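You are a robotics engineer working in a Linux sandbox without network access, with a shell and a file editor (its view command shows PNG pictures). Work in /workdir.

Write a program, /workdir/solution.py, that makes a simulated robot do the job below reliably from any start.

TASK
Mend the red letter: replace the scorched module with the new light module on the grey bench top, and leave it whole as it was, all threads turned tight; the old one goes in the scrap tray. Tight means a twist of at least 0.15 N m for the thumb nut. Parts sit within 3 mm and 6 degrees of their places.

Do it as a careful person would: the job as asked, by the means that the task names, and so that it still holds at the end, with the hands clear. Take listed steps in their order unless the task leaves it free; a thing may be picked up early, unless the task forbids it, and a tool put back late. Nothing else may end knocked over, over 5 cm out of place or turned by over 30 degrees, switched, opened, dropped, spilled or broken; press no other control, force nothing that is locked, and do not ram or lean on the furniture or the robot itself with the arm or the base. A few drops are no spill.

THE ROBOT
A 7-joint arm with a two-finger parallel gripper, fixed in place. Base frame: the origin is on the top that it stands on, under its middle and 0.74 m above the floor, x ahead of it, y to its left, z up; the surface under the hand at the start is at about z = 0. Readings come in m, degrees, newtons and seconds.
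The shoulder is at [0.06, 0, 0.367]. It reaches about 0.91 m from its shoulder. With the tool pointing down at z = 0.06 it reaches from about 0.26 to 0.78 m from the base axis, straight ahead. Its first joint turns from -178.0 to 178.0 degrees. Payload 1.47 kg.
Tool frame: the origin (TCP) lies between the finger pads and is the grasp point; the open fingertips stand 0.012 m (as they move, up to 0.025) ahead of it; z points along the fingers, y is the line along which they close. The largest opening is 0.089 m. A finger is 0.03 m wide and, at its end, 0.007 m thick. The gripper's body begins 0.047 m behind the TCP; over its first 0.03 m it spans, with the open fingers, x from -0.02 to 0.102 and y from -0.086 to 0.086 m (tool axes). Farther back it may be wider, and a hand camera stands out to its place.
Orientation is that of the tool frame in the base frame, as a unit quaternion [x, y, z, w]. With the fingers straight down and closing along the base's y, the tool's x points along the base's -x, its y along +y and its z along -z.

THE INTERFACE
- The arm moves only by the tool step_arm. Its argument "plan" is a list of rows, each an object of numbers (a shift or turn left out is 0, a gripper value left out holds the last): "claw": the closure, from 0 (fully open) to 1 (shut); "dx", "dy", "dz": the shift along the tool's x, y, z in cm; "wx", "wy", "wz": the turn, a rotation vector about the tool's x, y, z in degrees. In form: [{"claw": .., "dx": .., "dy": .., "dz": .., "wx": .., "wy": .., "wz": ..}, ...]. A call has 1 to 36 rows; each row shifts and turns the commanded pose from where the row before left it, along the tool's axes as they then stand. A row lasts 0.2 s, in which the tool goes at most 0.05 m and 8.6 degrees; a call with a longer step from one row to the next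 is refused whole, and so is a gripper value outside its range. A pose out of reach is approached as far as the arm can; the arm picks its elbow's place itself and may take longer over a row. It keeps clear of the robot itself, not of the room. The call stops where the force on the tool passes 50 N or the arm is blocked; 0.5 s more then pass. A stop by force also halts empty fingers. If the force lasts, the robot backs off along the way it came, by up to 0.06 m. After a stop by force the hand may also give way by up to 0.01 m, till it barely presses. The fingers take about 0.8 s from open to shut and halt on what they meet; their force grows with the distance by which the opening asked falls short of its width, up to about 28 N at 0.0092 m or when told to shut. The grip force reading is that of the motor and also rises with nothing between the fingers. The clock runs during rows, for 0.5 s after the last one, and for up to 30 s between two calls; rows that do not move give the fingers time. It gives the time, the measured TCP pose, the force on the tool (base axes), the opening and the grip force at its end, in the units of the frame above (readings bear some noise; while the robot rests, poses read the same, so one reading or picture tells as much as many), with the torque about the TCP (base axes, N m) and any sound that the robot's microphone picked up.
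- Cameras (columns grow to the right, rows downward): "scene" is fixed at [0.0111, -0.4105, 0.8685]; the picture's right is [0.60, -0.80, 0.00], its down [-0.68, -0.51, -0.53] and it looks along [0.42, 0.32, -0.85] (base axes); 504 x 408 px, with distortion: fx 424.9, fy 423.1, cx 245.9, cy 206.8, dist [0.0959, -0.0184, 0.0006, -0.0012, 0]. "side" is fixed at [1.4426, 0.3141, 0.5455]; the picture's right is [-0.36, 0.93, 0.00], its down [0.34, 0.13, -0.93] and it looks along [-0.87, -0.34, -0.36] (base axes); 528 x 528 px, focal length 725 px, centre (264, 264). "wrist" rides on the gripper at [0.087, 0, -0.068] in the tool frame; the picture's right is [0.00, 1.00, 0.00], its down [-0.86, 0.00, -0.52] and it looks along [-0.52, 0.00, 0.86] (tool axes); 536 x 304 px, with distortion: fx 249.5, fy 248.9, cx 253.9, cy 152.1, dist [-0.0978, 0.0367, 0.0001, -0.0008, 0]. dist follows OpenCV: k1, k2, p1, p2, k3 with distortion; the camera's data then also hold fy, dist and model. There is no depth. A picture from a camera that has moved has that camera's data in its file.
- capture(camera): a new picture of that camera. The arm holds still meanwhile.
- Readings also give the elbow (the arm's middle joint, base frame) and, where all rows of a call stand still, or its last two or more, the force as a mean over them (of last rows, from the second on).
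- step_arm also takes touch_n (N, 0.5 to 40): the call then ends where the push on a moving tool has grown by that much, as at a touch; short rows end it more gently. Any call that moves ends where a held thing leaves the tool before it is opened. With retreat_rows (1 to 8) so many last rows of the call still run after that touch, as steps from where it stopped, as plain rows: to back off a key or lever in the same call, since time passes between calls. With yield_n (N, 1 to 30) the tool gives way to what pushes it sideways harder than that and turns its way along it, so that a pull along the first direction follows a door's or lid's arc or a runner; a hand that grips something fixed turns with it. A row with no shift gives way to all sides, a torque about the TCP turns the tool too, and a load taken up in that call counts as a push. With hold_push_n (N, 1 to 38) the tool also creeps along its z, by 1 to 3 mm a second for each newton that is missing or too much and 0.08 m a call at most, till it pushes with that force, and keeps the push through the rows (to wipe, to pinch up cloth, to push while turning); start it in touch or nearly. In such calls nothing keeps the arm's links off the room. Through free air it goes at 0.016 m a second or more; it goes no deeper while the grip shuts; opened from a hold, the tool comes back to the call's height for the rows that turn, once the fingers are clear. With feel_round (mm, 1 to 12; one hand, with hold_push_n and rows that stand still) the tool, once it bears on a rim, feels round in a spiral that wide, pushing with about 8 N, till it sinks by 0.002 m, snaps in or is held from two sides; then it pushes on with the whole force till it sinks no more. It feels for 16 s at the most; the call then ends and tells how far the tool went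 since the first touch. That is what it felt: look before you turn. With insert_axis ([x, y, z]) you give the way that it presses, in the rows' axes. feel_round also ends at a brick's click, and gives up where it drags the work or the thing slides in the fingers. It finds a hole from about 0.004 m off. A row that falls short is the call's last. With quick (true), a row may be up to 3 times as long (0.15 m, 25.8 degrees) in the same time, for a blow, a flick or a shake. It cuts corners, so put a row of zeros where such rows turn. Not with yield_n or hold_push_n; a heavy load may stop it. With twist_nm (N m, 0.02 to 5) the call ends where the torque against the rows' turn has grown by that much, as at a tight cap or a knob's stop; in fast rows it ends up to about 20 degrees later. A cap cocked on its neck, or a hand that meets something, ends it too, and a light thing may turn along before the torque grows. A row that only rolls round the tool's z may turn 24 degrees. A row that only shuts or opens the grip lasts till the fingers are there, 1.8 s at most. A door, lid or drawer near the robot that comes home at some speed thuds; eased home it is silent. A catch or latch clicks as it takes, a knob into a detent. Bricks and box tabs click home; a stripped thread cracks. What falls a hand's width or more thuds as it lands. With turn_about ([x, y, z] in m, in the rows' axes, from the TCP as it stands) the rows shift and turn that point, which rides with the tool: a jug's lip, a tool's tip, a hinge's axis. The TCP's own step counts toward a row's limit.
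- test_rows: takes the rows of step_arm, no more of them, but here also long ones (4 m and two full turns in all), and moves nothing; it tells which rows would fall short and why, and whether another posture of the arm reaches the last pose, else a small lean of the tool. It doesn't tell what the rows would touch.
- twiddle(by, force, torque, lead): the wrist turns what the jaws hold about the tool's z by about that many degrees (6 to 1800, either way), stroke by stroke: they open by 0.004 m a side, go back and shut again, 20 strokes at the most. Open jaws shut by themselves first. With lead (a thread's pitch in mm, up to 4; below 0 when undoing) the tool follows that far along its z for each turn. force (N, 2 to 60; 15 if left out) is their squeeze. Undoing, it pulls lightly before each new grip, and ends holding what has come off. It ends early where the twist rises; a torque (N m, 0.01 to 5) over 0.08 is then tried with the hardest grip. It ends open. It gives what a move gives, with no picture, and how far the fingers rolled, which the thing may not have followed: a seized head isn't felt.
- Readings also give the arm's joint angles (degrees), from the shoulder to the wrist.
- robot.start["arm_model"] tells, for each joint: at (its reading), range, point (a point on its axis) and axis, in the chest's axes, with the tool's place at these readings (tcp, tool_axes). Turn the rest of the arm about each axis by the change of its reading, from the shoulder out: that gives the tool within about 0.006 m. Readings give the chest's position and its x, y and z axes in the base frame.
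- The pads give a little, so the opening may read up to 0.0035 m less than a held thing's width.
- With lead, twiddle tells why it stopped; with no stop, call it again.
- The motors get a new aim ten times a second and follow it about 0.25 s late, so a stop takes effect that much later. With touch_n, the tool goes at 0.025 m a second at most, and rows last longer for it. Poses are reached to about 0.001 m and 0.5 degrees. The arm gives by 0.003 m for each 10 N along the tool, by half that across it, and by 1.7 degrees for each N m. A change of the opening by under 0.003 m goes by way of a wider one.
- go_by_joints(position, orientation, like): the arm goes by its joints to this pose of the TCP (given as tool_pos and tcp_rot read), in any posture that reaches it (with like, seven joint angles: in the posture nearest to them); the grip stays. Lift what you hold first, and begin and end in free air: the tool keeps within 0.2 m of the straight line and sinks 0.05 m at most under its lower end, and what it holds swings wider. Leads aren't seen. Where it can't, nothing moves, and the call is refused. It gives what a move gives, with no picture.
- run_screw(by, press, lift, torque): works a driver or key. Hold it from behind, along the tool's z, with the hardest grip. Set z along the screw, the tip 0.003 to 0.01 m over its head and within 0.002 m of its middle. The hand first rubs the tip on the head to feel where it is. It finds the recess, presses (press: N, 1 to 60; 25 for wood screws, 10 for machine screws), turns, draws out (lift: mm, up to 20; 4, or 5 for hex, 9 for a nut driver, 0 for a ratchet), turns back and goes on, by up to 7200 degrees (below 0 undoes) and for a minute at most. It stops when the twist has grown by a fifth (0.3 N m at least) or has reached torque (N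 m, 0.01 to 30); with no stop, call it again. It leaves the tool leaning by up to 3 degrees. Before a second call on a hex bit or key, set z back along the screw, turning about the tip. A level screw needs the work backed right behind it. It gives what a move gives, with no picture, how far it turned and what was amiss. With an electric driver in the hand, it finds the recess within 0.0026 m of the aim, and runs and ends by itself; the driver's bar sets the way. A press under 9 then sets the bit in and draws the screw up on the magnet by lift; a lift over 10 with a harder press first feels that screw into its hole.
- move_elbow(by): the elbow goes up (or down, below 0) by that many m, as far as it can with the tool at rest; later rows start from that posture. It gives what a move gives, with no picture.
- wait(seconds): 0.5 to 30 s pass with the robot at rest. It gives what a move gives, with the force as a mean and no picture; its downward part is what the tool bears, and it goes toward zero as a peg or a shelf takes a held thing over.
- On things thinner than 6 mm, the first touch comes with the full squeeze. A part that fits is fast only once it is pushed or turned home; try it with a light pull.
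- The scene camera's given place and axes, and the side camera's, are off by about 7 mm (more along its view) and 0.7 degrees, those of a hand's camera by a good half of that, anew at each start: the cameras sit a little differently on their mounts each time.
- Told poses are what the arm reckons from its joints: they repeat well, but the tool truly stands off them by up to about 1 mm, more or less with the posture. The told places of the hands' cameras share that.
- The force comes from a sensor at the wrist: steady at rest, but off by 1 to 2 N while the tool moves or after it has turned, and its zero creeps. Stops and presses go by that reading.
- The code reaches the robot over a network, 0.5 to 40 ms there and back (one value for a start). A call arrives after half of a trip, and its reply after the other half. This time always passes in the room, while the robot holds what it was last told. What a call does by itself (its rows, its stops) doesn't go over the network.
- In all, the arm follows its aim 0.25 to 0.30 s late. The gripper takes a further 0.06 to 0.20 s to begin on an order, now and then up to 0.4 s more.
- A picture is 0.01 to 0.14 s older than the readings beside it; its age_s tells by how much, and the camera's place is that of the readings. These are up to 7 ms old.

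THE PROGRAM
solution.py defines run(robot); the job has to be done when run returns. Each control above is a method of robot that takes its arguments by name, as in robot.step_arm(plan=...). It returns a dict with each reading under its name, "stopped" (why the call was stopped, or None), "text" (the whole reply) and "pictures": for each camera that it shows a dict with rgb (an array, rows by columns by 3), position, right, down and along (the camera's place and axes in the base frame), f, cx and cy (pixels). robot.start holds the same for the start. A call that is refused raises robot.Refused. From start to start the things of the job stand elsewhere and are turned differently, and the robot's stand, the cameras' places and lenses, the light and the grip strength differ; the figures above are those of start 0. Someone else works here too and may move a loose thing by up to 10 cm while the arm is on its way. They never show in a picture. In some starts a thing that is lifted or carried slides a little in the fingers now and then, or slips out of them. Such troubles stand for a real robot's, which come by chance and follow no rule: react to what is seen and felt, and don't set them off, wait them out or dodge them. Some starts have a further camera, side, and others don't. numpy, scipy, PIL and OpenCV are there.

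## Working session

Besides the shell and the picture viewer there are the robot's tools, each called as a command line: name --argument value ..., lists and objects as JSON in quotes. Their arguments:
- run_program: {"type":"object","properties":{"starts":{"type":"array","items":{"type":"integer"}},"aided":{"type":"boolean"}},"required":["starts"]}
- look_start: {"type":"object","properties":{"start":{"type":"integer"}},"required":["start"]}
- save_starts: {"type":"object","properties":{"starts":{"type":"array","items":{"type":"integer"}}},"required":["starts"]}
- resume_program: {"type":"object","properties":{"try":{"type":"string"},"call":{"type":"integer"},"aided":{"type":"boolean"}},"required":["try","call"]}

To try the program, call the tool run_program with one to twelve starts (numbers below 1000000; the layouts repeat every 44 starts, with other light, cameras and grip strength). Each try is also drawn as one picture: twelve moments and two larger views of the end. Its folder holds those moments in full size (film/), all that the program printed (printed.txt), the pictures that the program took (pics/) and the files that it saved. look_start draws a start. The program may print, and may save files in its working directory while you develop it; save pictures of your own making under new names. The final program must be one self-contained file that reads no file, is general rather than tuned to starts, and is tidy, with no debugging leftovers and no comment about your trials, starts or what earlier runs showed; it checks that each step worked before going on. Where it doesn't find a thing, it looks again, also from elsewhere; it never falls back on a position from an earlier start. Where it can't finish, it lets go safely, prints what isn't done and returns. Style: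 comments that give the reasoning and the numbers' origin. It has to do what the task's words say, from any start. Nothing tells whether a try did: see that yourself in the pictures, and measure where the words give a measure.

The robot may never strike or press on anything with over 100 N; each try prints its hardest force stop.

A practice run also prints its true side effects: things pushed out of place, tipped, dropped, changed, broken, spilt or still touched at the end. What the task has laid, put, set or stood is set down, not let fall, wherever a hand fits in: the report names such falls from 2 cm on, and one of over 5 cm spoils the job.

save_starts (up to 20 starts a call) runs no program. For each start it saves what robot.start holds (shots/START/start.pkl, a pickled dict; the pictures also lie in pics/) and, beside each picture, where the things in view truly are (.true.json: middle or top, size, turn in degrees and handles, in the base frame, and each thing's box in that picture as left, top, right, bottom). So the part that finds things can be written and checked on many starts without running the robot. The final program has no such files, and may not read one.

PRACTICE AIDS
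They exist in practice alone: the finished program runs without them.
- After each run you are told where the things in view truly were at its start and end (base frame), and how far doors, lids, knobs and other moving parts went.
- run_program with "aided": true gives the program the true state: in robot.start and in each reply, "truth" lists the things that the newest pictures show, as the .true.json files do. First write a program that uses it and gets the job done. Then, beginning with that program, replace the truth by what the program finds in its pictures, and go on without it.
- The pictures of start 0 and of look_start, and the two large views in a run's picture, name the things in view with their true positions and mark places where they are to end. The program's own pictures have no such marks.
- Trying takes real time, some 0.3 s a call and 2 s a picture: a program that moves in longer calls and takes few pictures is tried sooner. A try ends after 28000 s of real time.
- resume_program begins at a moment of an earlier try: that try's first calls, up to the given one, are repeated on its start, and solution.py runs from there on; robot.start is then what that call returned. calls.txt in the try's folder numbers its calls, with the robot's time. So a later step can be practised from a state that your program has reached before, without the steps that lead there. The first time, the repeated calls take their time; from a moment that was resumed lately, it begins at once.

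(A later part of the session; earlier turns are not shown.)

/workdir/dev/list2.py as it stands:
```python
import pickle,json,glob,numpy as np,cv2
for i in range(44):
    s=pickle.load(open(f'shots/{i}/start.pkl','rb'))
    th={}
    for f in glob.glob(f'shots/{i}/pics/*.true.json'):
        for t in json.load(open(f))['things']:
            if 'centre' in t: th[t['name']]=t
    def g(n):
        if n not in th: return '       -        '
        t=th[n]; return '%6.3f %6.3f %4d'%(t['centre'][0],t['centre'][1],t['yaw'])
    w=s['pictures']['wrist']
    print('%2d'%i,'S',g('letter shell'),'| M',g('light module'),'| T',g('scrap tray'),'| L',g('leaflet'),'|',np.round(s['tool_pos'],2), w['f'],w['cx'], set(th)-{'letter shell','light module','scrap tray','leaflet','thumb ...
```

```bash
cd /workdir && cat src/c_view.py src/e_body.py
```

```text
# ---------------------------------------------------------------- measuring in pictures

class View:
    """A picture with its camera; a wrist picture also knows the tool and the fingers."""

    def __init__(self, picture, mount=np.eye(4), tool=None, gap=0.0):
        self.rgb = np.asarray(picture["rgb"], np.float32)
        self.smooth = cv2.GaussianBlur(self.rgb, (0, 0), 0.6)
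        self.told = shift(*picture["position"])
        axes = np.column_stack([picture["right"], picture["down"], picture["along"]])
        self.told[:3, :3] = Rotation.from_matrix(axes).as_matrix()
        self.pose = self.told @ mount
        self.focal = np.array([picture["f"], picture.get("fy", picture["f"])])
        self.centre = np.array([picture["cx"], picture["cy"]]) - PIXEL_ORIGIN
        self.dist = np.asarray(picture.get("dist", np.zeros(5)), float)
        self.tool = tool
        self.fingers = [] if tool is None else [(finger_shape(gap), tool)]

    @property
    def eye(self):
        return self.pose[:3, 3]

    def project(self, points):
        local = (np.asarray(points, float) - self.eye) @ self.pose[:3, :3]
        depth = np.maximum(local[..., 2], 1e-4)
        # Far outside the picture the lens polynomial would fold points back into it.
        x, y = np.clip(local[..., 0] / depth, -1.5, 1.5), np.clip(local[..., 1] / depth, -1.5, 1.5)
        k1, k2, p1, p2, k3 = self.dist
        r = x * x + y * y
        gain = 1 + r * (k1 + r * (k2 + r * k3))
        bent = np.stack([x * gain + 2 * p1 * x * y + p2 * (r + 2 * x * x),
                         y * gain + 2 * p2 * x * y + p1 * (r + 2 * y * y)], -1)
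        return bent * self.focal + self.centre

    def shows(self, points, others=()):
        pixels = self.project(points)
        size = np.array(self.rgb.shape[1::-1])
        seen = ((pixels > 3) & (pixels < size - 4)).all(-1)
        for shape, pose in [*self.fingers, *others]:
            seen[seen] = ~shape.hides(pose, self.eye, points[seen], 0.0012)
        return seen

    def colours(self, pixels):
        grid = pixels.reshape(len(pixels), -1, 2).astype(np.float32)
        found = cv2.remap(self.smooth, grid, None, cv2.INTER_CUBIC, borderMode=cv2.BORDER_REPLICATE)
        return found.reshape(*pixels.shape[:-1], 3)

    def match(self, shape, pose, reach, others=()):
        """Look for the picture's edge across each visible edge point, up to reach pixels off.

        Gives the points, how many pixels each moves across its edge per m along the base
        axes, and the distance to the picture's edge in pixels (nan where there is none).
        """
        points, tangents = shape.edges(apply(inv(pose), self.eye))
        points, tangents = apply(pose, points), tangents @ pose[:3, :3].T
        seen = self.shows(points, others) & ~shape.hides(pose, self.eye, points, -0.00002)
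        points, tangents = points[seen], tangents[seen]
        if not len(points):
            return points, points, np.zeros(0)
        pixels = self.project(points)
        slopes = np.stack([(self.project(points + 1e-5 * axis) - pixels) / 1e-5 for axis in np.eye(3)], -1)
        along = np.einsum("nij,nj->ni", slopes, tangents)
        along /= norm(along)[:, None] + 1e-9
        across = along[:, ::-1] * (1, -1)
        steps = np.arange(-reach - 1, reach + 1.1, 0.5)
        line = pixels[:, None] + steps[:, None] * across[:, None]
        profile = np.mean([self.colours(line + side * along[:, None]) for side in (-1, 0, 1)], axis=0)
        strength = norm(profile[:, 2:] - profile[:, :-2])
        before, here, after = strength[:, :-2], strength[:, 1:-1], strength[:, 2:]
        steps = steps[2:-2]
        # Grain makes slopes of about 2 grey levels a pixel. Of the steeper ones a near one is
        # preferred, since a part's own edge may run beside a stronger one.
        peaks = (here >= before) & (here > after) & (here > 4)
        merit = peaks * np.sqrt(here) * np.exp(-1.5 * (steps / reach) ** 2)
        best = np.arange(len(points)), merit.argmax(1)
        bend = np.minimum(before[best] - 2 * here[best] + after[best], -1e-6)
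        misses = steps[best[1]] + 0.25 * (before[best] - after[best]) / bend
        misses[merit[best] == 0] = np.nan
        return points, np.einsum("ni,nij->nj", across, slopes), misses


def weighted(rows, misses, reach):
    """Rows and right sides for least squares, with stray edges weighted down (Cauchy)."""
    found = ~np.isnan(misses)
    weights = 1 / np.sqrt(1 + (misses[found] / (0.25 * reach)) ** 2)
    return rows[found] * weights[:, None], misses[found] * weights


def motion_rows(points, slopes, origin):
    """How edge points move across their edges for a shift (m) and a turn (degrees) about origin."""
    return np.hstack([slopes, np.radians(np.cross(points - origin, slopes))])


# How far a guess may be off: along x, y, z (m) and about them (degrees).
LEVEL = (0.02, 0.02, 1e-6, 1e-4, 1e-4, 10)
FREE = (0.01, 0.01, 0.01, 10, 10, 10)


def fit(views, shape, guess, slack=LEVEL, reach=6, others=(), axes=np.eye(3)):
    """The pose that lays the shape's edges on those in the views, and the share that then agree.

    The slack is meant along the given axes; others are the (shape, pose) of things in front.
    """
    pose = guess
    prior = np.kron(np.eye(2), axes.T) / np.array(slack)[:, None]
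    for span in np.maximum(2, np.round(reach * 0.8 ** np.arange(10))):
        rows, sides = [prior], [prior @ np.concatenate(change(pose, guess))]
        for view in views:
            points, slopes, misses = view.match(shape, pose, span, others)
            more_rows, more_sides = weighted(motion_rows(points, slopes, pose[:3, 3]), misses, span)
            rows.append(more_rows)
            sides.append(more_sides)
        step = np.linalg.lstsq(np.vstack(rows), np.concatenate(sides), rcond=None)[0]
        pose = changed(pose, step[:3], step[3:])
    misses = np.concatenate([view.match(shape, pose, 2, others)[2] for view in views])
    return pose, np.sum(np.abs(misses) < 0.8) / max(len(misses), 12)


def calibrate(views, things):
    """How the wrist camera truly sits against its told place, from views of level things.

    Seen with the wrist rolled different ways, an error of the mount moves a thing
    differently in each view, so the mount and the things' poses can be told apart.
    """
    mount, poses = np.eye(4), [pose for _, pose in things]
    # The mount is stated to be off by about 4 mm and 0.4 degrees.
    prior = np.diag(1 / np.array([0.004] * 3 + [0.4] * 3 + list(LEVEL) * len(things)))
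    for span in (12, 12, 9, 7, 5, 4, 3, 2, 2, 2):
        rows, sides = [prior], [np.zeros(len(prior))]
        for view in views:
            for i, (shape, _) in enumerate(things):
                others = [(things[k][0], poses[k]) for k in range(i)]
                points, slopes, misses = view.match(shape, poses[i], span, others)
                block = np.zeros((len(points), len(prior)))
                block[:, :6] = -motion_rows(points, slopes, view.eye) @ np.kron(np.eye(2), view.pose[:3, :3])
                block[:, 6 * i + 6:6 * i + 12] = motion_rows(points, slopes, poses[i][:3, 3])
                more_rows, more_sides = weighted(block, misses, span)
                rows.append(more_rows)
                sides.append(more_sides)
        step = np.linalg.lstsq(np.vstack(rows), np.concatenate(sides), rcond=None)[0].reshape(-1, 6)
        mount = mount @ shift(*step[0, :3]) @ turn(*step[0, 3:])
        poses = [changed(pose, part[:3], part[3:]) for pose, part in zip(poses, step[1:])]
        for view in views:
            view.pose = view.told @ mount
    return mount, poses


# ---------------------------------------------------------------- the arm's geometry

SHOULDER = np.array([0.06, 0.0, 0.367])
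# The robot's own stand, measured in pictures: the plate under the arm, and the mast on it.
STAND = Shape(1).solid(rectangle((-0.14, 0.14), (-0.135, 0.215)), 0.06, 0.10)
MAST, MAST_RADIUS = np.array([-0.02, 0.17]), 0.03
PEDESTAL_RADIUS, COLUMN_RADIUS = 0.115, 0.06
# The hand as balls: x, y, z in the tool's frame, and radius.
HAND_BALLS = np.array([
    (0, 0.028, -0.010, 0.018), (0, -0.028, -0.010, 0.018),     # fingers
    (0, 0.048, -0.055, 0.020), (0, -0.048, -0.055, 0.020),     # knuckles
    (0, 0.020, -0.100, 0.038), (0, -0.020, -0.100, 0.038),     # housing
    (0, 0, -0.170, 0.042), (0, 0, -0.245, 0.045),              # flange and wrist
    (0.095, 0, -0.080, 0.027), (-0.050, 0, -0.100, 0.027)])    # camera, and the box opposite


def bearing(point):
    """Distance and direction of a point from the arm's first axis."""
    x, y = point[:2] - SHOULDER[:2]
    return np.hypot(x, y), np.degrees(np.arctan2(y, x))


def stand_distance(points):
    """How far points are from the robot's fixed parts."""
    low, high = STAND.boxes[0]
    plate = norm(np.maximum(np.maximum(low - points, points - high), 0))
    ground, z = points[..., :2], points[..., 2]
    pedestal = np.maximum(norm(ground) - PEDESTAL_RADIUS, z - low[2])
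    # The column widens by 0.03 into the shoulder's housing.
    column = (np.hypot(norm(ground - SHOULDER[:2]), np.maximum(z - SHOULDER[2], 0))
              - COLUMN_RADIUS - np.interp(z, (0.25, 0.33), (0, 0.03)))
    return np.minimum.reduce([plate, np.where(z < low[2], pedestal, 1), column, norm(ground - MAST) - MAST_RADIUS])


def crowding(margin, wanted):
    """A cost that is 0 with the wanted margin and 10 with none left."""
    return 10 * np.maximum(1 - margin / wanted, 0) ** 2


class Body:
    """Kinematics for many postures at once, from the model that the robot gives."""

    def __init__(self, start):
        model = start["arm_model"]
        chest = shift(*start["chest position"])
        chest[:3, :3] = np.transpose(start["chest axes"])
        self.zero, self.limits = np.array(model["at"]), np.array(model["range"])
        self.points = apply(chest, model["point"])
        self.axes = np.array(model["axis"]) @ chest[:3, :3].T
        self.axes /= norm(self.axes)[:, None]
        tool = shift(*model["tcp"])
        tool[:3, :3] = Rotation.from_matrix(np.transpose(model["tool_axes"])).as_matrix()
        self.tool = chest @ tool

    def forward(self, joints):
        """The tool's poses, and each joint's point and axis."""
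        frames = np.tile(np.eye(4), (len(joints), 1, 1))
        points, axes = [], []
        for point, axis, angle in zip(self.points, self.axes, np.radians(joints - self.zero).T):
            points.append(frames[:, :3, :3] @ point + frames[:, :3, 3])
            axes.append(frames[:, :3, :3] @ axis)
            twist = np.zeros((4, 4))
            twist[:3, :3], twist[:3, 3] = np.cross(np.eye(3), axis), np.cross(point, axis)
            angle = angle[:, None, None]
            frames = frames @ (np.eye(4) + np.sin(angle) * twist + (1 - np.cos(angle)) * (twist @ twist))
        return frames @ self.tool, np.stack(points, 1), np.stack(axes, 1)

    def follow(self, joints, goals, rounds):
        """Bring each posture to its goal by the least joint motion, as the arm does in rows."""
        for _ in range(rounds):
            tools, points, axes = self.forward(joints)
            turns = Rotation.from_matrix(goals[:, :3, :3] @ tools[:, :3, :3].transpose(0, 2, 1)).as_rotvec()
            error = np.hstack([goals[:, :3, 3] - tools[:, :3, 3], 0.3 * turns])
            columns = np.concatenate([np.cross(axes, tools[:, None, :3, 3] - points), 0.3 * axes], -1)
            square = columns.transpose(0, 2, 1) @ columns + 2e-5 * np.eye(6)
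            step = np.degrees(columns @ np.linalg.solve(square, error[..., None]))[..., 0]
            joints = joints + step / np.maximum(1, np.abs(step).max(1, keepdims=True) / 30)
        return joints, norm(error)

    def postures(self, goals):
        """For each goal a spread of postures, with the elbow swung and the forearm rolled.

        Close to the stand only a rolled forearm reaches, as it sets the wrist beside the tool.
        """
        seeds = []
        for goal in goals:
            direction = bearing(goal[:3, 3])[1]
            for swing, roll in ((0, 0), (25, 15), (50, 40), (20, 60), (40, 85), (10, 100), (25, 125), (5, 150),
                                (10, -40), (10, -80), (10, -120)):
                for side in (-1, 1):
                    last = wrap(direction - yaw_of(goal) - side * roll)
                    seeds.append((direction - side * swing, 5, side * swing, 150, side * roll, 25, last))
        each = len(seeds) // len(goals)
        joints, _ = self.follow(np.array(seeds, float), np.repeat(goals, each, axis=0), 14)
        joints[:, 6] = wrap(joints[:, 6])
        return joints.reshape(len(goals), each, 7)

    def balls(self, joints):
        tools, points, axes = self.forward(joints)
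        hand = np.einsum("nij,kj->nki", tools[:, :3, :3], HAND_BALLS[:, :3]) + tools[:, None, :3, 3]
        forearm = points[:, None, 4] - np.array([0, 0.08, 0.16, 0.24])[:, None] * axes[:, None, 4]
        return np.concatenate([hand, forearm, points[:, None, 3]], 1), np.append(HAND_BALLS[:, 3], [0.055] * 5)

    def strain(self, joints, room):
        """How near each posture comes to a joint's end, to the stand or to things in the room."""
        middles, radii = self.balls(joints)
        spare = np.minimum(joints - self.limits[:, 0], self.limits[:, 1] - joints).min(1)
        elbow = middles[:, -1]
        # Walls may stand unseen behind the robot, so the elbow shouldn't stick out backwards.
        ahead = middles[:, 0, :2] - SHOULDER[:2]
        back = -np.sum((elbow[:, :2] - SHOULDER[:2]) * ahead, 1) / norm(ahead)
        return (crowding(spare, 12) + crowding((stand_distance(middles) - radii).min(1) + 0.01, 0.04)
                + crowding((room(middles) - radii).min(1), 0.02) + crowding(0.25 - back, 0.08)
                + crowding(elbow[:, 2] - 0.3, 0.22))

    def trace(self, joints, paths, room):
        """Follow a path from each posture: the worst strain on the way, and the last postures."""
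        worst = np.zeros(len(joints))
        joints = joints.copy()
        for k in range(max(len(path) for path in paths)):
            alive = [i for i, path in enumerate(paths) if k < len(path) and worst[i] < 100]
            if alive:
                joints[alive], error = self.follow(joints[alive], np.array([paths[i][k] for i in alive]), 4)
                worst[alive] = np.maximum(worst[alive], self.strain(joints[alive], room) + 100 * (error > 0.002))
        return worst, joints
```

```bash
cd /workdir && cat dev/vis.py dev/base0.py dev/t5.py dev/view.py dev/rect.py
```

```text
import pickle,glob,json,sys,time
PIXEL_ORIGIN=0.5
for f in sorted(glob.glob('/workdir/src/[a-y]_*.py')): exec(compile(open(f).read(),f,'exec'))
np.set_printoptions(precision=2,suppress=True,linewidth=170)
def load(f,mount=np.eye(4)):
    d=pickle.load(open(f,'rb')); T=shift(*d['tool_p']); T[:3,:3]=d['tool_R']
    v=View(d,mount,T,d['gap']); v.truth=d.get('truth'); v.name=f.split('/')[-1][:-4]; v.d=d; return v
def tp(v,name,k=0):
    t=[t for t in v.truth if t['name']==name and 'centre' in t][k]
    return flat(t['centre'][0],t['centre'][1],t['foot_top_z'][0],t['yaw'])
def ps(T): return '(%.1f %.1f %.1f yaw %.2f tilt %.2f)'%(*(T[:3,3]*1000),yaw_of(T),tilt_of(T))
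def draw(v,items,sc=2,crop=None):
    im=cv2.resize(v.rgb.astype(np.uint8),None,fx=sc,fy=sc,interpolation=cv2.INTER_CUBIC); allp=[]
    for it in items:
        pts,sl,m=v.match(it[0],it[1],2,it[2] if len(it)>2 else ())
        if not len(pts): continue
        for p,e in zip((v.project(pts)+.5)*sc-.5,m):
            cv2.circle(im,(int(round(p[0])),int(round(p[1]))),1,(0,255,0) if abs(e)<0.8 else (0,120,255),-1); allp.append(p)
    if crop and allp:
        c=np.mean(allp,0); im=cv2.getRectSubPix(im,(crop,crop),(float(int(c[0]))+.5,float(int(c[1]))+.5))
    cv2.putText(im,getattr(v,'name',''),(3,12),0,0.45,(255,255,0),1)
    return im
def mont(ims,cols,out='/workdir/dev/m.png'):
    h=max(i.shape[0] for i in ims); w=max(i.shape[1] for i in ims)
    ims=[cv2.copyMakeBorder(i,0,h-i.shape[0],0,w-i.shape[1],0) for i in ims]
    while len(ims)%cols: ims.append(ims[0]*0)
    cv2.imwrite(out,np.vstack([np.hstack(ims[k:k+cols]) for k in range(0,len(ims),cols)])[...,::-1])
import numpy as np, cv2, pickle
from scipy.spatial.transform import Rotation as Rot
np.set_printoptions(precision=4, suppress=True, linewidth=200)

import builtins,time
T0=time.time()
LOG=open('log.txt','w')
def print(*a): builtins.print('%.0f'%(time.time()-T0),*a,file=LOG,flush=True)
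def tr(o,*names):
    for t in o['truth']:
        if 'centre' in t and (not names or any(n in t['name'] for n in names)): print('   T',t['name'],t['centre'],t['size'],t['yaw'],t['tilt'],t['foot_top_z'])
def down(yaw):
    """tool down, tool x (camera side) pointing to yaw (deg)"""
    a=np.radians(yaw); x=np.array([np.cos(a),np.sin(a),0.]); z=np.array([0,0,-1.])
    return np.column_stack([x,np.cross(z,x),z])

class Arm:
    def __init__(s,robot):
        s.r=robot; s.n=0
        s.take(robot.start if 'tool_pos' in robot.start else robot.wait(seconds=0.5)); s.sync()
    def sync(s):
        s.cp=s.p.copy(); s.cR=s.R.copy()
    def take(s,o,show=False):
        s.o=o; s.p=np.array(o['tool_pos']); s.R=Rot.from_quat(o['tcp_rot']).as_matrix()
        if show: print(o['text'])
        return o
    def brief(s,tag=''):
        o=s.o
        print(tag,'t',o['clock'],'p',s.p,'F',o.get('mean force',o['ft_force']),'T',o['wrist_torque'],'gap',o['finger_gap'],o['finger_force'],{k:v for k,v in extra(o).items() if k not in ('clock','tool_pos','ft_force','mean force','wrist_torque','finger_gap','finger_force') and v} or '')
    def rows(s,p,R=None,step=0.04,turn=8.0,claw=None):
        R=s.cR if R is None else R
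        p=np.array(p,float); rv=Rot.from_matrix(s.cR.T@R).as_rotvec()
        n=int(max(1,np.ceil(np.linalg.norm(p-s.cp)/step),np.ceil(np.degrees(np.linalg.norm(rv))/turn)))
        out=[]
        for i in range(n):
            Ri=s.cR@Rot.from_rotvec(rv*i/n).as_matrix()
            d=Ri.T@(p-s.cp)/n*100; w=np.degrees(rv)/n
            row=dict(dx=d[0],dy=d[1],dz=d[2],wx=w[0],wy=w[1],wz=w[2])
            if claw is not None: row['claw']=claw
            out.append({k:float(v) for k,v in row.items()})
        return out
    def move(s,p,R=None,step=0.04,turn=8.0,claw=None,show=False,**kw):
        rows=s.rows(p,R,step,turn,claw)
        for i in range(0,len(rows),36):
            o=s.take(s.r.step_arm(plan=rows[i:i+36],**kw),show)
            if o['stopped']: break
        if o['stopped'] or 'out of reach' in o['text']: s.sync()
        else:
            s.cp=np.array(p,float); s.cR=s.cR if R is None else R
        s.brief('move '+str(np.array(p)))
        return o
    def grip(s,c,show=False):
        o=s.take(s.r.step_arm(plan=[dict(claw=float(c))]),show); s.brief('grip %.2f'%c); return o
    def shot(s,name,cam='wrist'):
        o=s.r.capture(camera=cam); pic=o['pictures'][cam]
        d=dict(pic); d['truth']=o.get('truth'); d['tool_p']=s.p; d['tool_R']=s.R; d['gap']=s.o['finger_gap']
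        pickle.dump(d,open('s_%s.pkl'%name,'wb'))
        return o

class Kin:
    def __init__(s,start):
        m=start['arm_model']; s.q0=np.array(m['at']); s.lim=np.array(m['range'])
        C=np.array(start['chest axes']).T; c=np.array(start['chest position'])
        s.pt=np.array(m['point'])@C.T+c; s.ax=np.array(m['axis'])@C.T; s.ax/=np.linalg.norm(s.ax,axis=1)[:,None]
        s.tcp=C@np.array(m['tcp'])+c; s.R=Rot.from_matrix(C@np.array(m['tool_axes']).T).as_matrix()
    def fk(s,q):
        R=np.eye(3); t=np.zeros(3); pts=[];axs=[]
        Rs=Rot.from_rotvec(s.ax*np.radians(np.array(q)-s.q0)[:,None]).as_matrix()
        for i in range(7):
            pts.append(R@s.pt[i]+t); axs.append(R@s.ax[i])
            t=t+R@(s.pt[i]-Rs[i]@s.pt[i]); R=R@Rs[i]
        return R@s.tcp+t,R@s.R,np.array(pts),np.array(axs)
    def ik(s,p,R,q3=0.):
        w=np.array(p)-R[:,2]*0.25
        az=np.degrees(np.arctan2(w[1],w[0]-0.06)); yaw=np.degrees(np.arctan2(R[1,0],R[0,0]))
        q=np.array([az,0,q3,125,0,55,(az-yaw+180)%360-180.])
        for it in range(60):
            pp,RR,pts,axs=s.fk(q)
            e=np.r_[p-pp,0.3*Rot.from_matrix(R@RR.T).as_rotvec()]
            if np.linalg.norm(e)<1e-5: break
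            J=np.vstack([np.cross(axs,pp-pts).T,0.3*axs.T]); J[:,2]=0
            dq=np.degrees(J.T@np.linalg.solve(J@J.T+1e-4*np.eye(6),e))
            q=q+dq*min(1,20/np.abs(dq).max())
        return q,np.linalg.norm(e)
def goj(a,p,R):
    q,e=a.k.ik(np.array(p),R); print('goj',p,q,e)
    a.take(a.r.go_by_joints(position=[float(v) for v in p],orientation=Rot.from_matrix(R).as_quat().tolist(),like=q.tolist())); a.brief('goj'); a.cp=np.array(p,float); a.cR=R
def extra(o):
    return {k:v for k,v in o.items() if k not in ('text','truth','pictures','chest position','chest axes','elbow','joint angles','tcp_rot',"joints allow a turn about the tool's z of") and not k.startswith('stopped in')}
def get(o,name): return [t for t in o['truth'] if t['name']==name and 'centre' in t]
def run(robot):
    print('T0',T0)
    a=Arm(robot); a.k=Kin(robot.start)
    def frame(o,name='letter shell'):
        sh=get(o,name)[0]
        c=np.array(sh['centre'])*[1,1,0]; RL=Rot.from_euler('z',sh['yaw'],degrees=True).as_matrix()
        return lambda *v: c+RL@np.array(v)
    L=frame(robot.start); Y=180
    tray=get(robot.start,'scrap tray')[0]['centre']
    park=np.array([0.55,-0.36,0]) if tray[1]>-0.25 else np.array([0.42,-0.05,0])
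    a.move(a.p*[1,1,0]+[0,0,0.36])
    goj(a,L(-0.048,0,0.3),down(Y+180)); a.shot('ov0')
    for k,(nx,ny,y0,py) in enumerate(((-0.048,0.082,30,0.08),(0.054,-0.074,30,0.02))):
        a.move(L(nx,ny,0.12),down(Y+y0),claw=0.62); L=frame(a.shot('pre%d'%k))
        a.move(L(nx,ny,0.078)); a.shot('at%d'%k)
        for i in range(5):
            st=[dict(claw=1.)]+[dict(wz=-24.,dz=-0.1*24/360)]*8+[dict(claw=0.66)]+[dict(wz=24.)]*8
            a.take(robot.step_arm(plan=st*2)); a.brief('strokes')
        a.shot('loose%d'%k)
        a.take(robot.step_arm(plan=st+st[:9])); a.brief('strokes'); a.sync(); tr(a.shot('off%d'%k),'nut')
        a.move(a.p+[0,0,0.006],step=0.002,touch_n=4)
        if a.o['stopped']: return
        a.move(a.p+[0,0,0.03]); tr(a.shot('up%d'%k),'nut')
        a.move(L(0.065,py,0.115),down(Y+250),turn=8)
        a.move(L(0.065,py,0.045))
        a.move(L(0.065,py,0.033),step=0.002,touch_n=2); a.shot('dn%d'%k)
        a.grip(0.55); a.move(L(0.065,py,0.12)); tr(a.shot('left%d'%k),'nut')
        a.move(a.cp,down(Y+170))
    def views(tag,L):
        for k,(yaw,p) in enumerate(((110,(0,0,0.18)),(180,(0,0,0.18)),(180,(-0.048,0.04,0.11)),(225,(0,-0.06,0.11)),(270,(-0.02,-0.02,0.18)))):
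            a.move(L(*p),down(Y+yaw),claw=0.); o=a.shot('%s%d'%(tag,k))
        tr(o); return o
    L=frame(views('nonut',L))
    a.move(L(-0.048,-0.023,0.1),claw=0.15); a.move(L(-0.048,-0.023,0.042),step=0.02); a.shot('shell_open')
    a.grip(1); a.shot('shell_grip')
    a.move(L(-0.048,-0.023,0.105),step=0.005,touch_n=12); a.take(robot.wait(seconds=0.5)); a.brief('hang'); tr(a.shot('shell_up'))
    g=park+L(-0.048,-0.023,0)-L(0,0,0)
    a.move(g+[0,0,0.105]); a.shot('shell_carried'); a.move(g+[0,0,0.05]); a.move(g+[0,0,0.025],step=0.003,touch_n=4); tr(a.shot('shell_dn'),'shell')
    a.grip(0.1); a.move(g+[0,0,0.18]); a.shot('shell_left'); a.move(L(0,0,0.18),down(Y+190))
    o=views('plate',L); a.shot('plate_scene','scene'); a.shot('plate_side','side')
    pl=[t for t in o['truth'] if 'centre' in t and t['size'][0]>0.1 and t['name'] not in ('letter shell','letter plaque','leaflet','scrap tray')][0]
    z=pl['foot_top_z'][0]+0.023-0.002
    a.move(L(-0.048,-0.023,0.1),claw=0.25); a.move(L(-0.048,-0.023,z+0.01),step=0.02); a.move(L(-0.048,-0.023,z),step=0.005,touch_n=4); a.shot('plate_open')
    a.grip(1); a.shot('plate_grip')
    a.move(L(-0.048,-0.023,0.105),step=0.005,touch_n=12); a.take(robot.wait(seconds=0.5)); a.brief('hang'); tr(a.shot('plate_up'))
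    a.move(g+[0,0,0.105]); a.shot('plate_carried'); a.move(g+[0,0,0.075]); a.move(g+[0,0,0.05],step=0.003,touch_n=3); a.shot('plate_dn')
    a.grip(0.2); a.move(g+[0,0,0.18]); tr(a.shot('plate_left')); a.move(L(0,0,0.18),down(Y+190))
    o=views('mods',L); a.shot('mods_scene','scene'); a.shot('mods_side','side')
    a.move(L(-0.048,0.0,0.09)); a.shot('mods_close0')
    a.move(L(-0.02,-0.074,0.09),down(Y+180)); a.shot('mods_close1')
    a.move(L(0,0,0.18))
import pickle,sys,numpy as np,cv2,glob
# view.py out cols scale files...
out,cols,sc=sys.argv[1],int(sys.argv[2]),float(sys.argv[3])
ims=[]
for f in sys.argv[4:]:
    im=pickle.load(open(f,'rb'))['rgb'][...,::-1] if f.endswith('pkl') else cv2.imread(f)
    im=cv2.resize(np.ascontiguousarray(im),None,fx=sc,fy=sc,interpolation=cv2.INTER_CUBIC if sc>1 else cv2.INTER_AREA)
    cv2.putText(im,'/'.join(f.split('/')[-2:])[:-4],(3,12),0,0.42,(0,255,0),1)
    ims.append(im)
h=max(i.shape[0] for i in ims); w=max(i.shape[1] for i in ims)
ims=[cv2.copyMakeBorder(i,0,h-i.shape[0],0,w-i.shape[1],0) for i in ims]
while len(ims)%cols: ims.append(ims[0]*0)
cv2.imwrite(out,np.vstack([np.hstack(ims[k:k+cols]) for k in range(0,len(ims),cols)]))
import pickle,json,glob,sys,numpy as np,cv2
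def truth(i):
    th={}
    for f in glob.glob(f'shots/{i}/pics/*.true.json'):
        for t in json.load(open(f))['things']:
            if 'centre' in t: th[t['name']]=t
    return th
def proj(c,P):
    q=(P-c['position'])@np.array([c['right'],c['down'],c['along']]).T
    z=np.maximum(q[...,2],1e-3); x=q[...,0]/z; y=q[...,1]/z
    k1,k2,p1,p2,k3=c.get('dist',np.zeros(5)); r=x*x+y*y; g=1+k1*r+k2*r*r
    u=c['f']*(x*g+2*p1*x*y+p2*(r+2*x*x))+c['cx']; v=c.get('fy',c['f'])*(y*g+p1*(r+2*y*y)+2*p2*x*y)+c['cy']
    u=np.where(r>2.5,-9,u)
    return np.stack([u,v],-1)
if __name__=='__main__':
    ims=[]
    for i,cam,z,fr in [(0,'side',0,1),(19,'side',0,1),(19,'wrist',0,1),(43,'side',0,1),(36,'side',0,1),(34,'scene',0,1),(7,'scene',0,1),(0,'wrist',0,1),(43,'side',0.1,0)]:
        s=pickle.load(open(f'shots/{i}/start.pkl','rb')); t=truth(i)['letter shell']; a=np.radians(t['yaw'])*fr
        X,Y=np.meshgrid(np.arange(-0.7,0.6,0.002),np.arange(0.5,-0.5,-0.002))
        P=np.stack([t['centre'][0]*fr+X*np.cos(a)-Y*np.sin(a),t['centre'][1]*fr+X*np.sin(a)+Y*np.cos(a),X*0+z],-1)
        c=s['pictures'][cam]; uv=proj(c,P).astype(np.float32)
        im=cv2.remap(c['rgb'],uv[...,0],uv[...,1],1)
        im[::50,::5]=(0,255,0); im[::5,::50]=(0,255,0); im[250]=255; im[:,350]=255
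        ims.append(im)
    cv2.imwrite('dev/m.png',np.vstack([np.hstack(ims[k:k+3]) for k in (0,3,6)])[...,::-1])
```

```bash
cd /workdir && ls runs/009_start18 | tr '\n' ' '; python dev/view.py dev/m.png 3 1 runs/009_start18/s_{ov0,pre0,at0,up0,nonut0,nonut2,shell_open,shell_grip,shell_up,plate1,plate_grip,plate_left,mods1,mods2,mods_close0}.pkl
```

```text
calls.txt film film.png log.txt pics printed.txt s_at0.pkl s_at1.pkl s_dn0.pkl s_dn1.pkl s_left0.pkl s_left1.pkl s_loose0.pkl s_loose1.pkl s_mods0.pkl s_mods1.pkl s_mods2.pkl s_mods3.pkl s_mods4.pkl s_mods_close0.pkl s_mods_close1.pkl s_mods_scene.pkl s_mods_side.pkl s_nonut0.pkl s_nonut1.pkl s_nonut2.pkl s_nonut3.pkl s_nonut4.pkl s_off0.pkl s_off1.pkl s_ov0.pkl s_plate0.pkl s_plate1.pkl s_plate2.pkl s_plate3.pkl s_plate4.pkl s_plate_carried.pkl s_plate_dn.pkl s_plate_grip.pkl s_plate_left.pkl s_plate_open.pkl s_plate_scene.pkl s_plate_side.pkl s_plate_up.pkl s_pre0.pkl s_pre1.pkl s_shell_carried.pkl s_shell_dn.pkl s_shell_grip.pkl s_shell_left.pkl s_shell_open.pkl s_shell_up.pkl s_up0.pkl s_up1.pkl solution.py 
```

View /workdir/dev/m.png

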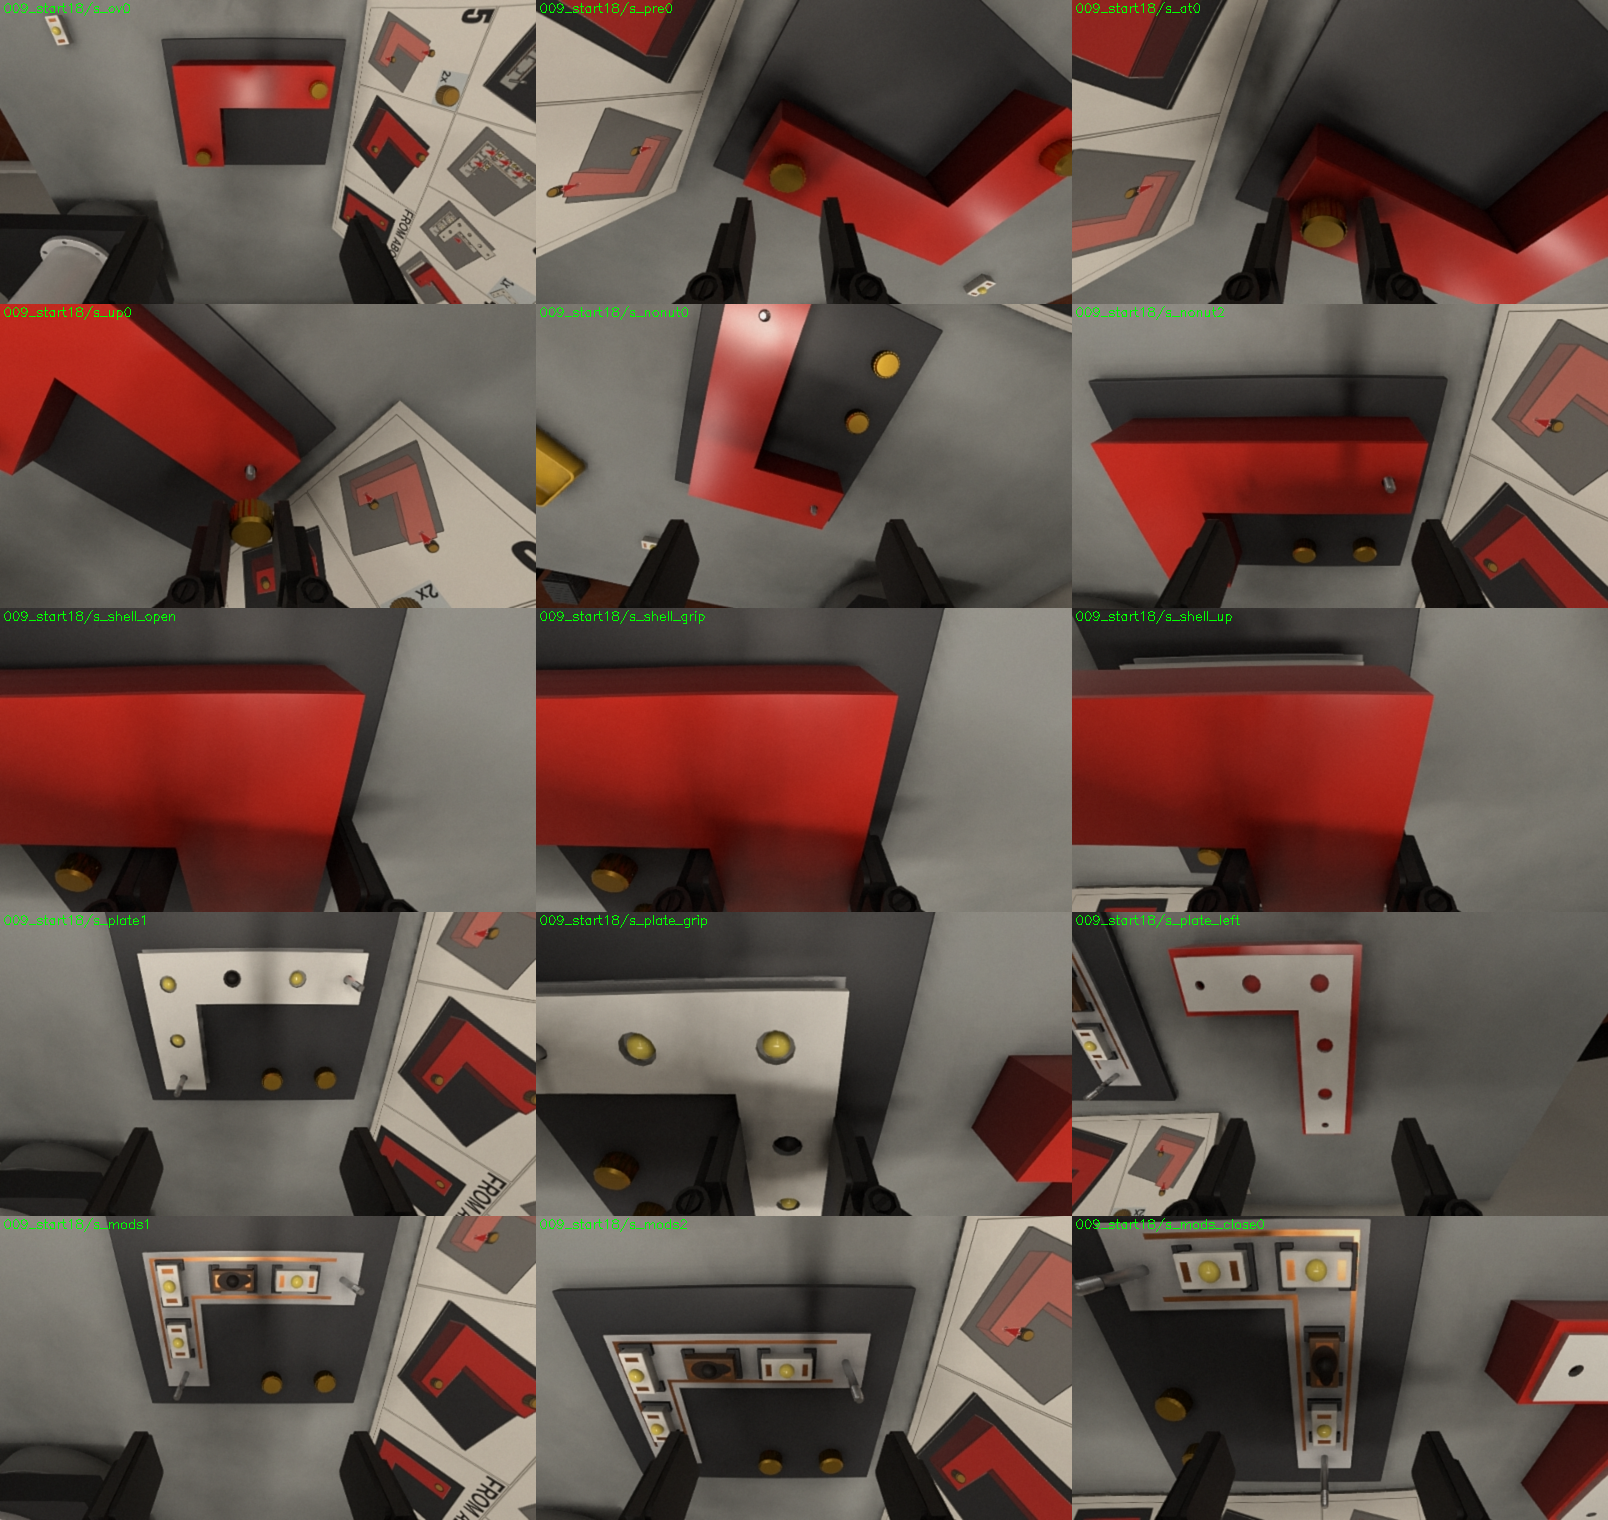

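```bash
cd /workdir && python dev/view.py dev/m2.png 3 1 start0/pics/000_scene.png start0/pics/000_side.png start0/pics/000_wrist.png shots/18/pics/*.png; python dev/list2.py
```

```text
 0 S  0.306 -0.165  180 | M  0.039 -0.155   50 | T  0.660 -0.089 -144 | L  0.363 -0.426  180 | [ 0.46 -0.08  0.27] 249.5 253.9 
 1 S  0.356 -0.115  180 | M  0.091 -0.156   16 | T  0.632 -0.114 -174 | L        -         | [0.45 0.12 0.32] 249.5 253.9 
 2 S  0.256 -0.165  180 | M  0.302  0.087  -16 | T  0.474 -0.170  162 | L  0.231 -0.423 -180 | [ 0.44 -0.14  0.3 ] 249.5 253.9 
 3 S  0.256 -0.265  180 | M  0.011 -0.341  -80 | T  0.548 -0.281  145 | L  0.369 -0.523  177 | [ 0.4  -0.32  0.29] 249.5 253.9 
 4 S  0.256 -0.215  180 | M  0.018 -0.304  167 | T  0.513 -0.236  165 | L        -         | [ 0.46 -0.02  0.28] 249.5 253.9 
 5 S  0.206 -0.265  180 | M -0.008 -0.287  179 | T  0.491 -0.133  147 | L  0.172 -0.527  178 | [ 0.37 -0.33  0.34] 249.5 253.9 
 6 S  0.256 -0.215 -180 | M  0.062 -0.262  119 | T  0.554 -0.182  166 | L  0.289 -0.464 -177 | [ 0.5  -0.18  0.24] 249.5 253.9 
 7 S  0.315  0.356  -90 | M  0.210  0.091  -32 | T        -         | L  0.585  0.283  -92 | [0.24 0.27 0.35] 249.5 253.9 
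 8 S  0.315  0.356  -90 | M  0.255  0.148  -89 | T  0.323  0.564  -51 | L  0.597  0.374  -89 | [0.27 0.26 0.31] 249.5 253.9 
 9 S  0.315  0.356  -90 | M  0.293  0.139 -155 | T  0.292  0.606 -112 | L        -         | [0.15 0.39 0.24] 249.5 253.9 
10 S  0.206 -0.315  180 | M  0.001 -0.393   91 | T  0.472 -0.150  177 | L        -         | [ 0.51 -0.16  0.27] 249.5 253.9 
11 S  0.306 -0.165  180 | M  0.058 -0.167   -7 | T        -         | L  0.274 -0.425  174 | [ 0.24 -0.38  0.26] 249.5 253.9 
12 S  0.256 -0.265  180 | M -0.006 -0.225  122 | T        -         | L  0.279 -0.516 -176 | [ 0.25 -0.42  0.31] 249.5 253.9 
13 S  0.306 -0.215  180 | M  0.118 -0.265  -50 | T  0.617 -0.302  157 | L  0.425 -0.488 -179 | [ 0.38 -0.25  0.32] 249.5 253.9 
14 S  0.306 -0.315  180 | M  0.055 -0.315 -174 | T  0.578 -0.348  152 | L  0.405 -0.558  179 | [ 0.23 -0.47  0.25] 249.5 253.9 
15 S  0.474  0.029 -135 | M  0.346 -0.130 -143 | T        -         | L  0.626 -0.188 -136 | [ 0.45 -0.12  0.35] 249.5 253.9 
16 S  0.306 -0.265  180 | M  0.142 -0.290   37 | T  0.654 -0.119 -143 | L        -         | [0.51 0.05 0.34] 249.5 253.9 
17 S  0.206 -0.265  180 | M  0.054 -0.282 -138 | T  0.488 -0.339  167 | L  0.111 -0.524  175 | [ 0.37 -0.31  0.26] 249.5 253.9 
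18 S  0.306 -0.315 -180 | M  0.425 -0.049    5 | T  0.589 -0.162  146 | L  0.253 -0.567 -177 | [ 0.35 -0.39  0.25] 249.5 253.9 
19 S  0.206 -0.315  180 | M -0.012 -0.158  169 | T  0.435 -0.325  156 | L        -         | [ 0.44 -0.2   0.3 ] 249.5 253.9 
20 S  0.315  0.356  -90 | M  0.257  0.187  -54 | T        -         | L  0.592  0.347  -91 | [0.52 0.12 0.25] 249.5 253.9 
21 S  0.256 -0.265  180 | M  0.052 -0.292 -138 | T  0.567 -0.108  166 | L        -         | [0.46 0.07 0.28] 249.5 253.9 
22 S  0.256 -0.165  180 | M  0.089 -0.243  -25 | T  0.508 -0.138 -173 | L        -         | [0.46 0.06 0.26] 249.5 253.9 
23 S  0.156 -0.265  180 | M -0.024 -0.250   39 | T        -         | L  0.180 -0.536  179 | [ 0.12 -0.43  0.32] 249.5 253.9 
24 S  0.256 -0.215  180 | M -0.011 -0.225 -152 | T  0.519 -0.172 -171 | L        -         | [ 0.46 -0.01  0.28] 249.5 253.9 
25 S  0.206 -0.265  180 | M  0.045 -0.212  -71 | T  0.430 -0.320  163 | L  0.190 -0.527 -177 | [ 0.28 -0.34  0.28] 249.5 253.9 
26 S  0.256 -0.315 -180 | M  0.042 -0.283    0 | T        -         | L  0.253 -0.577  178 | [ 0.04 -0.44  0.26] 249.5 253.9 
27 S  0.306 -0.215  180 | M  0.381  0.028  -35 | T  0.576 -0.112  156 | L        -         | [ 0.43 -0.03  0.35] 249.5 253.9 
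28 S  0.256 -0.115  180 | M  0.014 -0.212  -85 | T        -         | L  0.226 -0.361  178 | [ 0.35 -0.26  0.32] 249.5 253.9 
29 S  0.306 -0.215  180 | M  0.152 -0.242  -46 | T        -         | L  0.291 -0.498  179 | [ 0.18 -0.36  0.24] 249.5 253.9 
30 S  0.156 -0.315  180 | M -0.038 -0.383  175 | T  0.443 -0.159 -165 | L  0.155 -0.568 -177 | [ 0.24 -0.37  0.34] 249.5 253.9 
31 S  0.256 -0.165  180 | M  0.002 -0.204  -10 | T        -         | L  0.256 -0.412  178 | [ 0.28 -0.31  0.32] 249.5 253.9 
32 S  0.256 -0.215  180 | M  0.308  0.045  -79 | T  0.500 -0.136 -146 | L        -         | [0.51 0.01 0.29] 249.5 253.9 
33 S  0.306 -0.215 -180 | M  0.063 -0.204 -135 | T  0.657 -0.083 -144 | L        -         | [0.52 0.1  0.25] 249.5 253.9 
34 S  0.444  0.315    0 | M  0.624  0.295    8 | T        -         | L        -         | [0.44 0.02 0.3 ] 249.5 253.9 
35 S  0.206 -0.265  180 | M  0.062 -0.256  143 | T  0.575 -0.214  145 | L  0.204 -0.523 -177 | [ 0.34 -0.29  0.24] 249.5 253.9 
36 S  0.474  0.029 -135 | M  0.282 -0.011 -147 | T        -         | L  0.705 -0.104 -137 | [ 0.41 -0.1   0.33] 249.5 253.9 
37 S  0.315  0.356  -90 | M  0.281  0.189  -82 | T        -         | L  0.565  0.339  -88 | [0.52 0.14 0.24] 249.5 253.9 
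38 S  0.256 -0.215  180 | M  0.045 -0.177  -49 | T        -         | L  0.202 -0.465 -179 | [ 0.19 -0.42  0.27] 249.5 253.9 
39 S  0.306 -0.165  180 | M  0.164 -0.259   95 | T  0.627 -0.198 -157 | L  0.390 -0.429  178 | [ 0.45 -0.1   0.32] 249.5 253.9 
40 S  0.256 -0.265  180 | M  0.033 -0.335  170 | T  0.565 -0.316 -167 | L  0.163 -0.520 -176 | [ 0.39 -0.23  0.31] 249.5 253.9 
41 S  0.256 -0.315  180 | M  0.091 -0.326   86 | T  0.482 -0.367  167 | L        -         | [ 0.48 -0.18  0.28] 249.5 253.9 
42 S  0.306 -0.265  180 | M  0.338 -0.077  -11 | T  0.505 -0.094 -157 | L  0.282 -0.526  179 | [ 0.31 -0.28  0.32] 249.5 253.9 
43 S  0.206 -0.265  180 | M  0.042 -0.153 -179 | T        -         | L  0.251 -0.512  177 | [ 0.   -0.53  0.31] 249.5 253.9 
```

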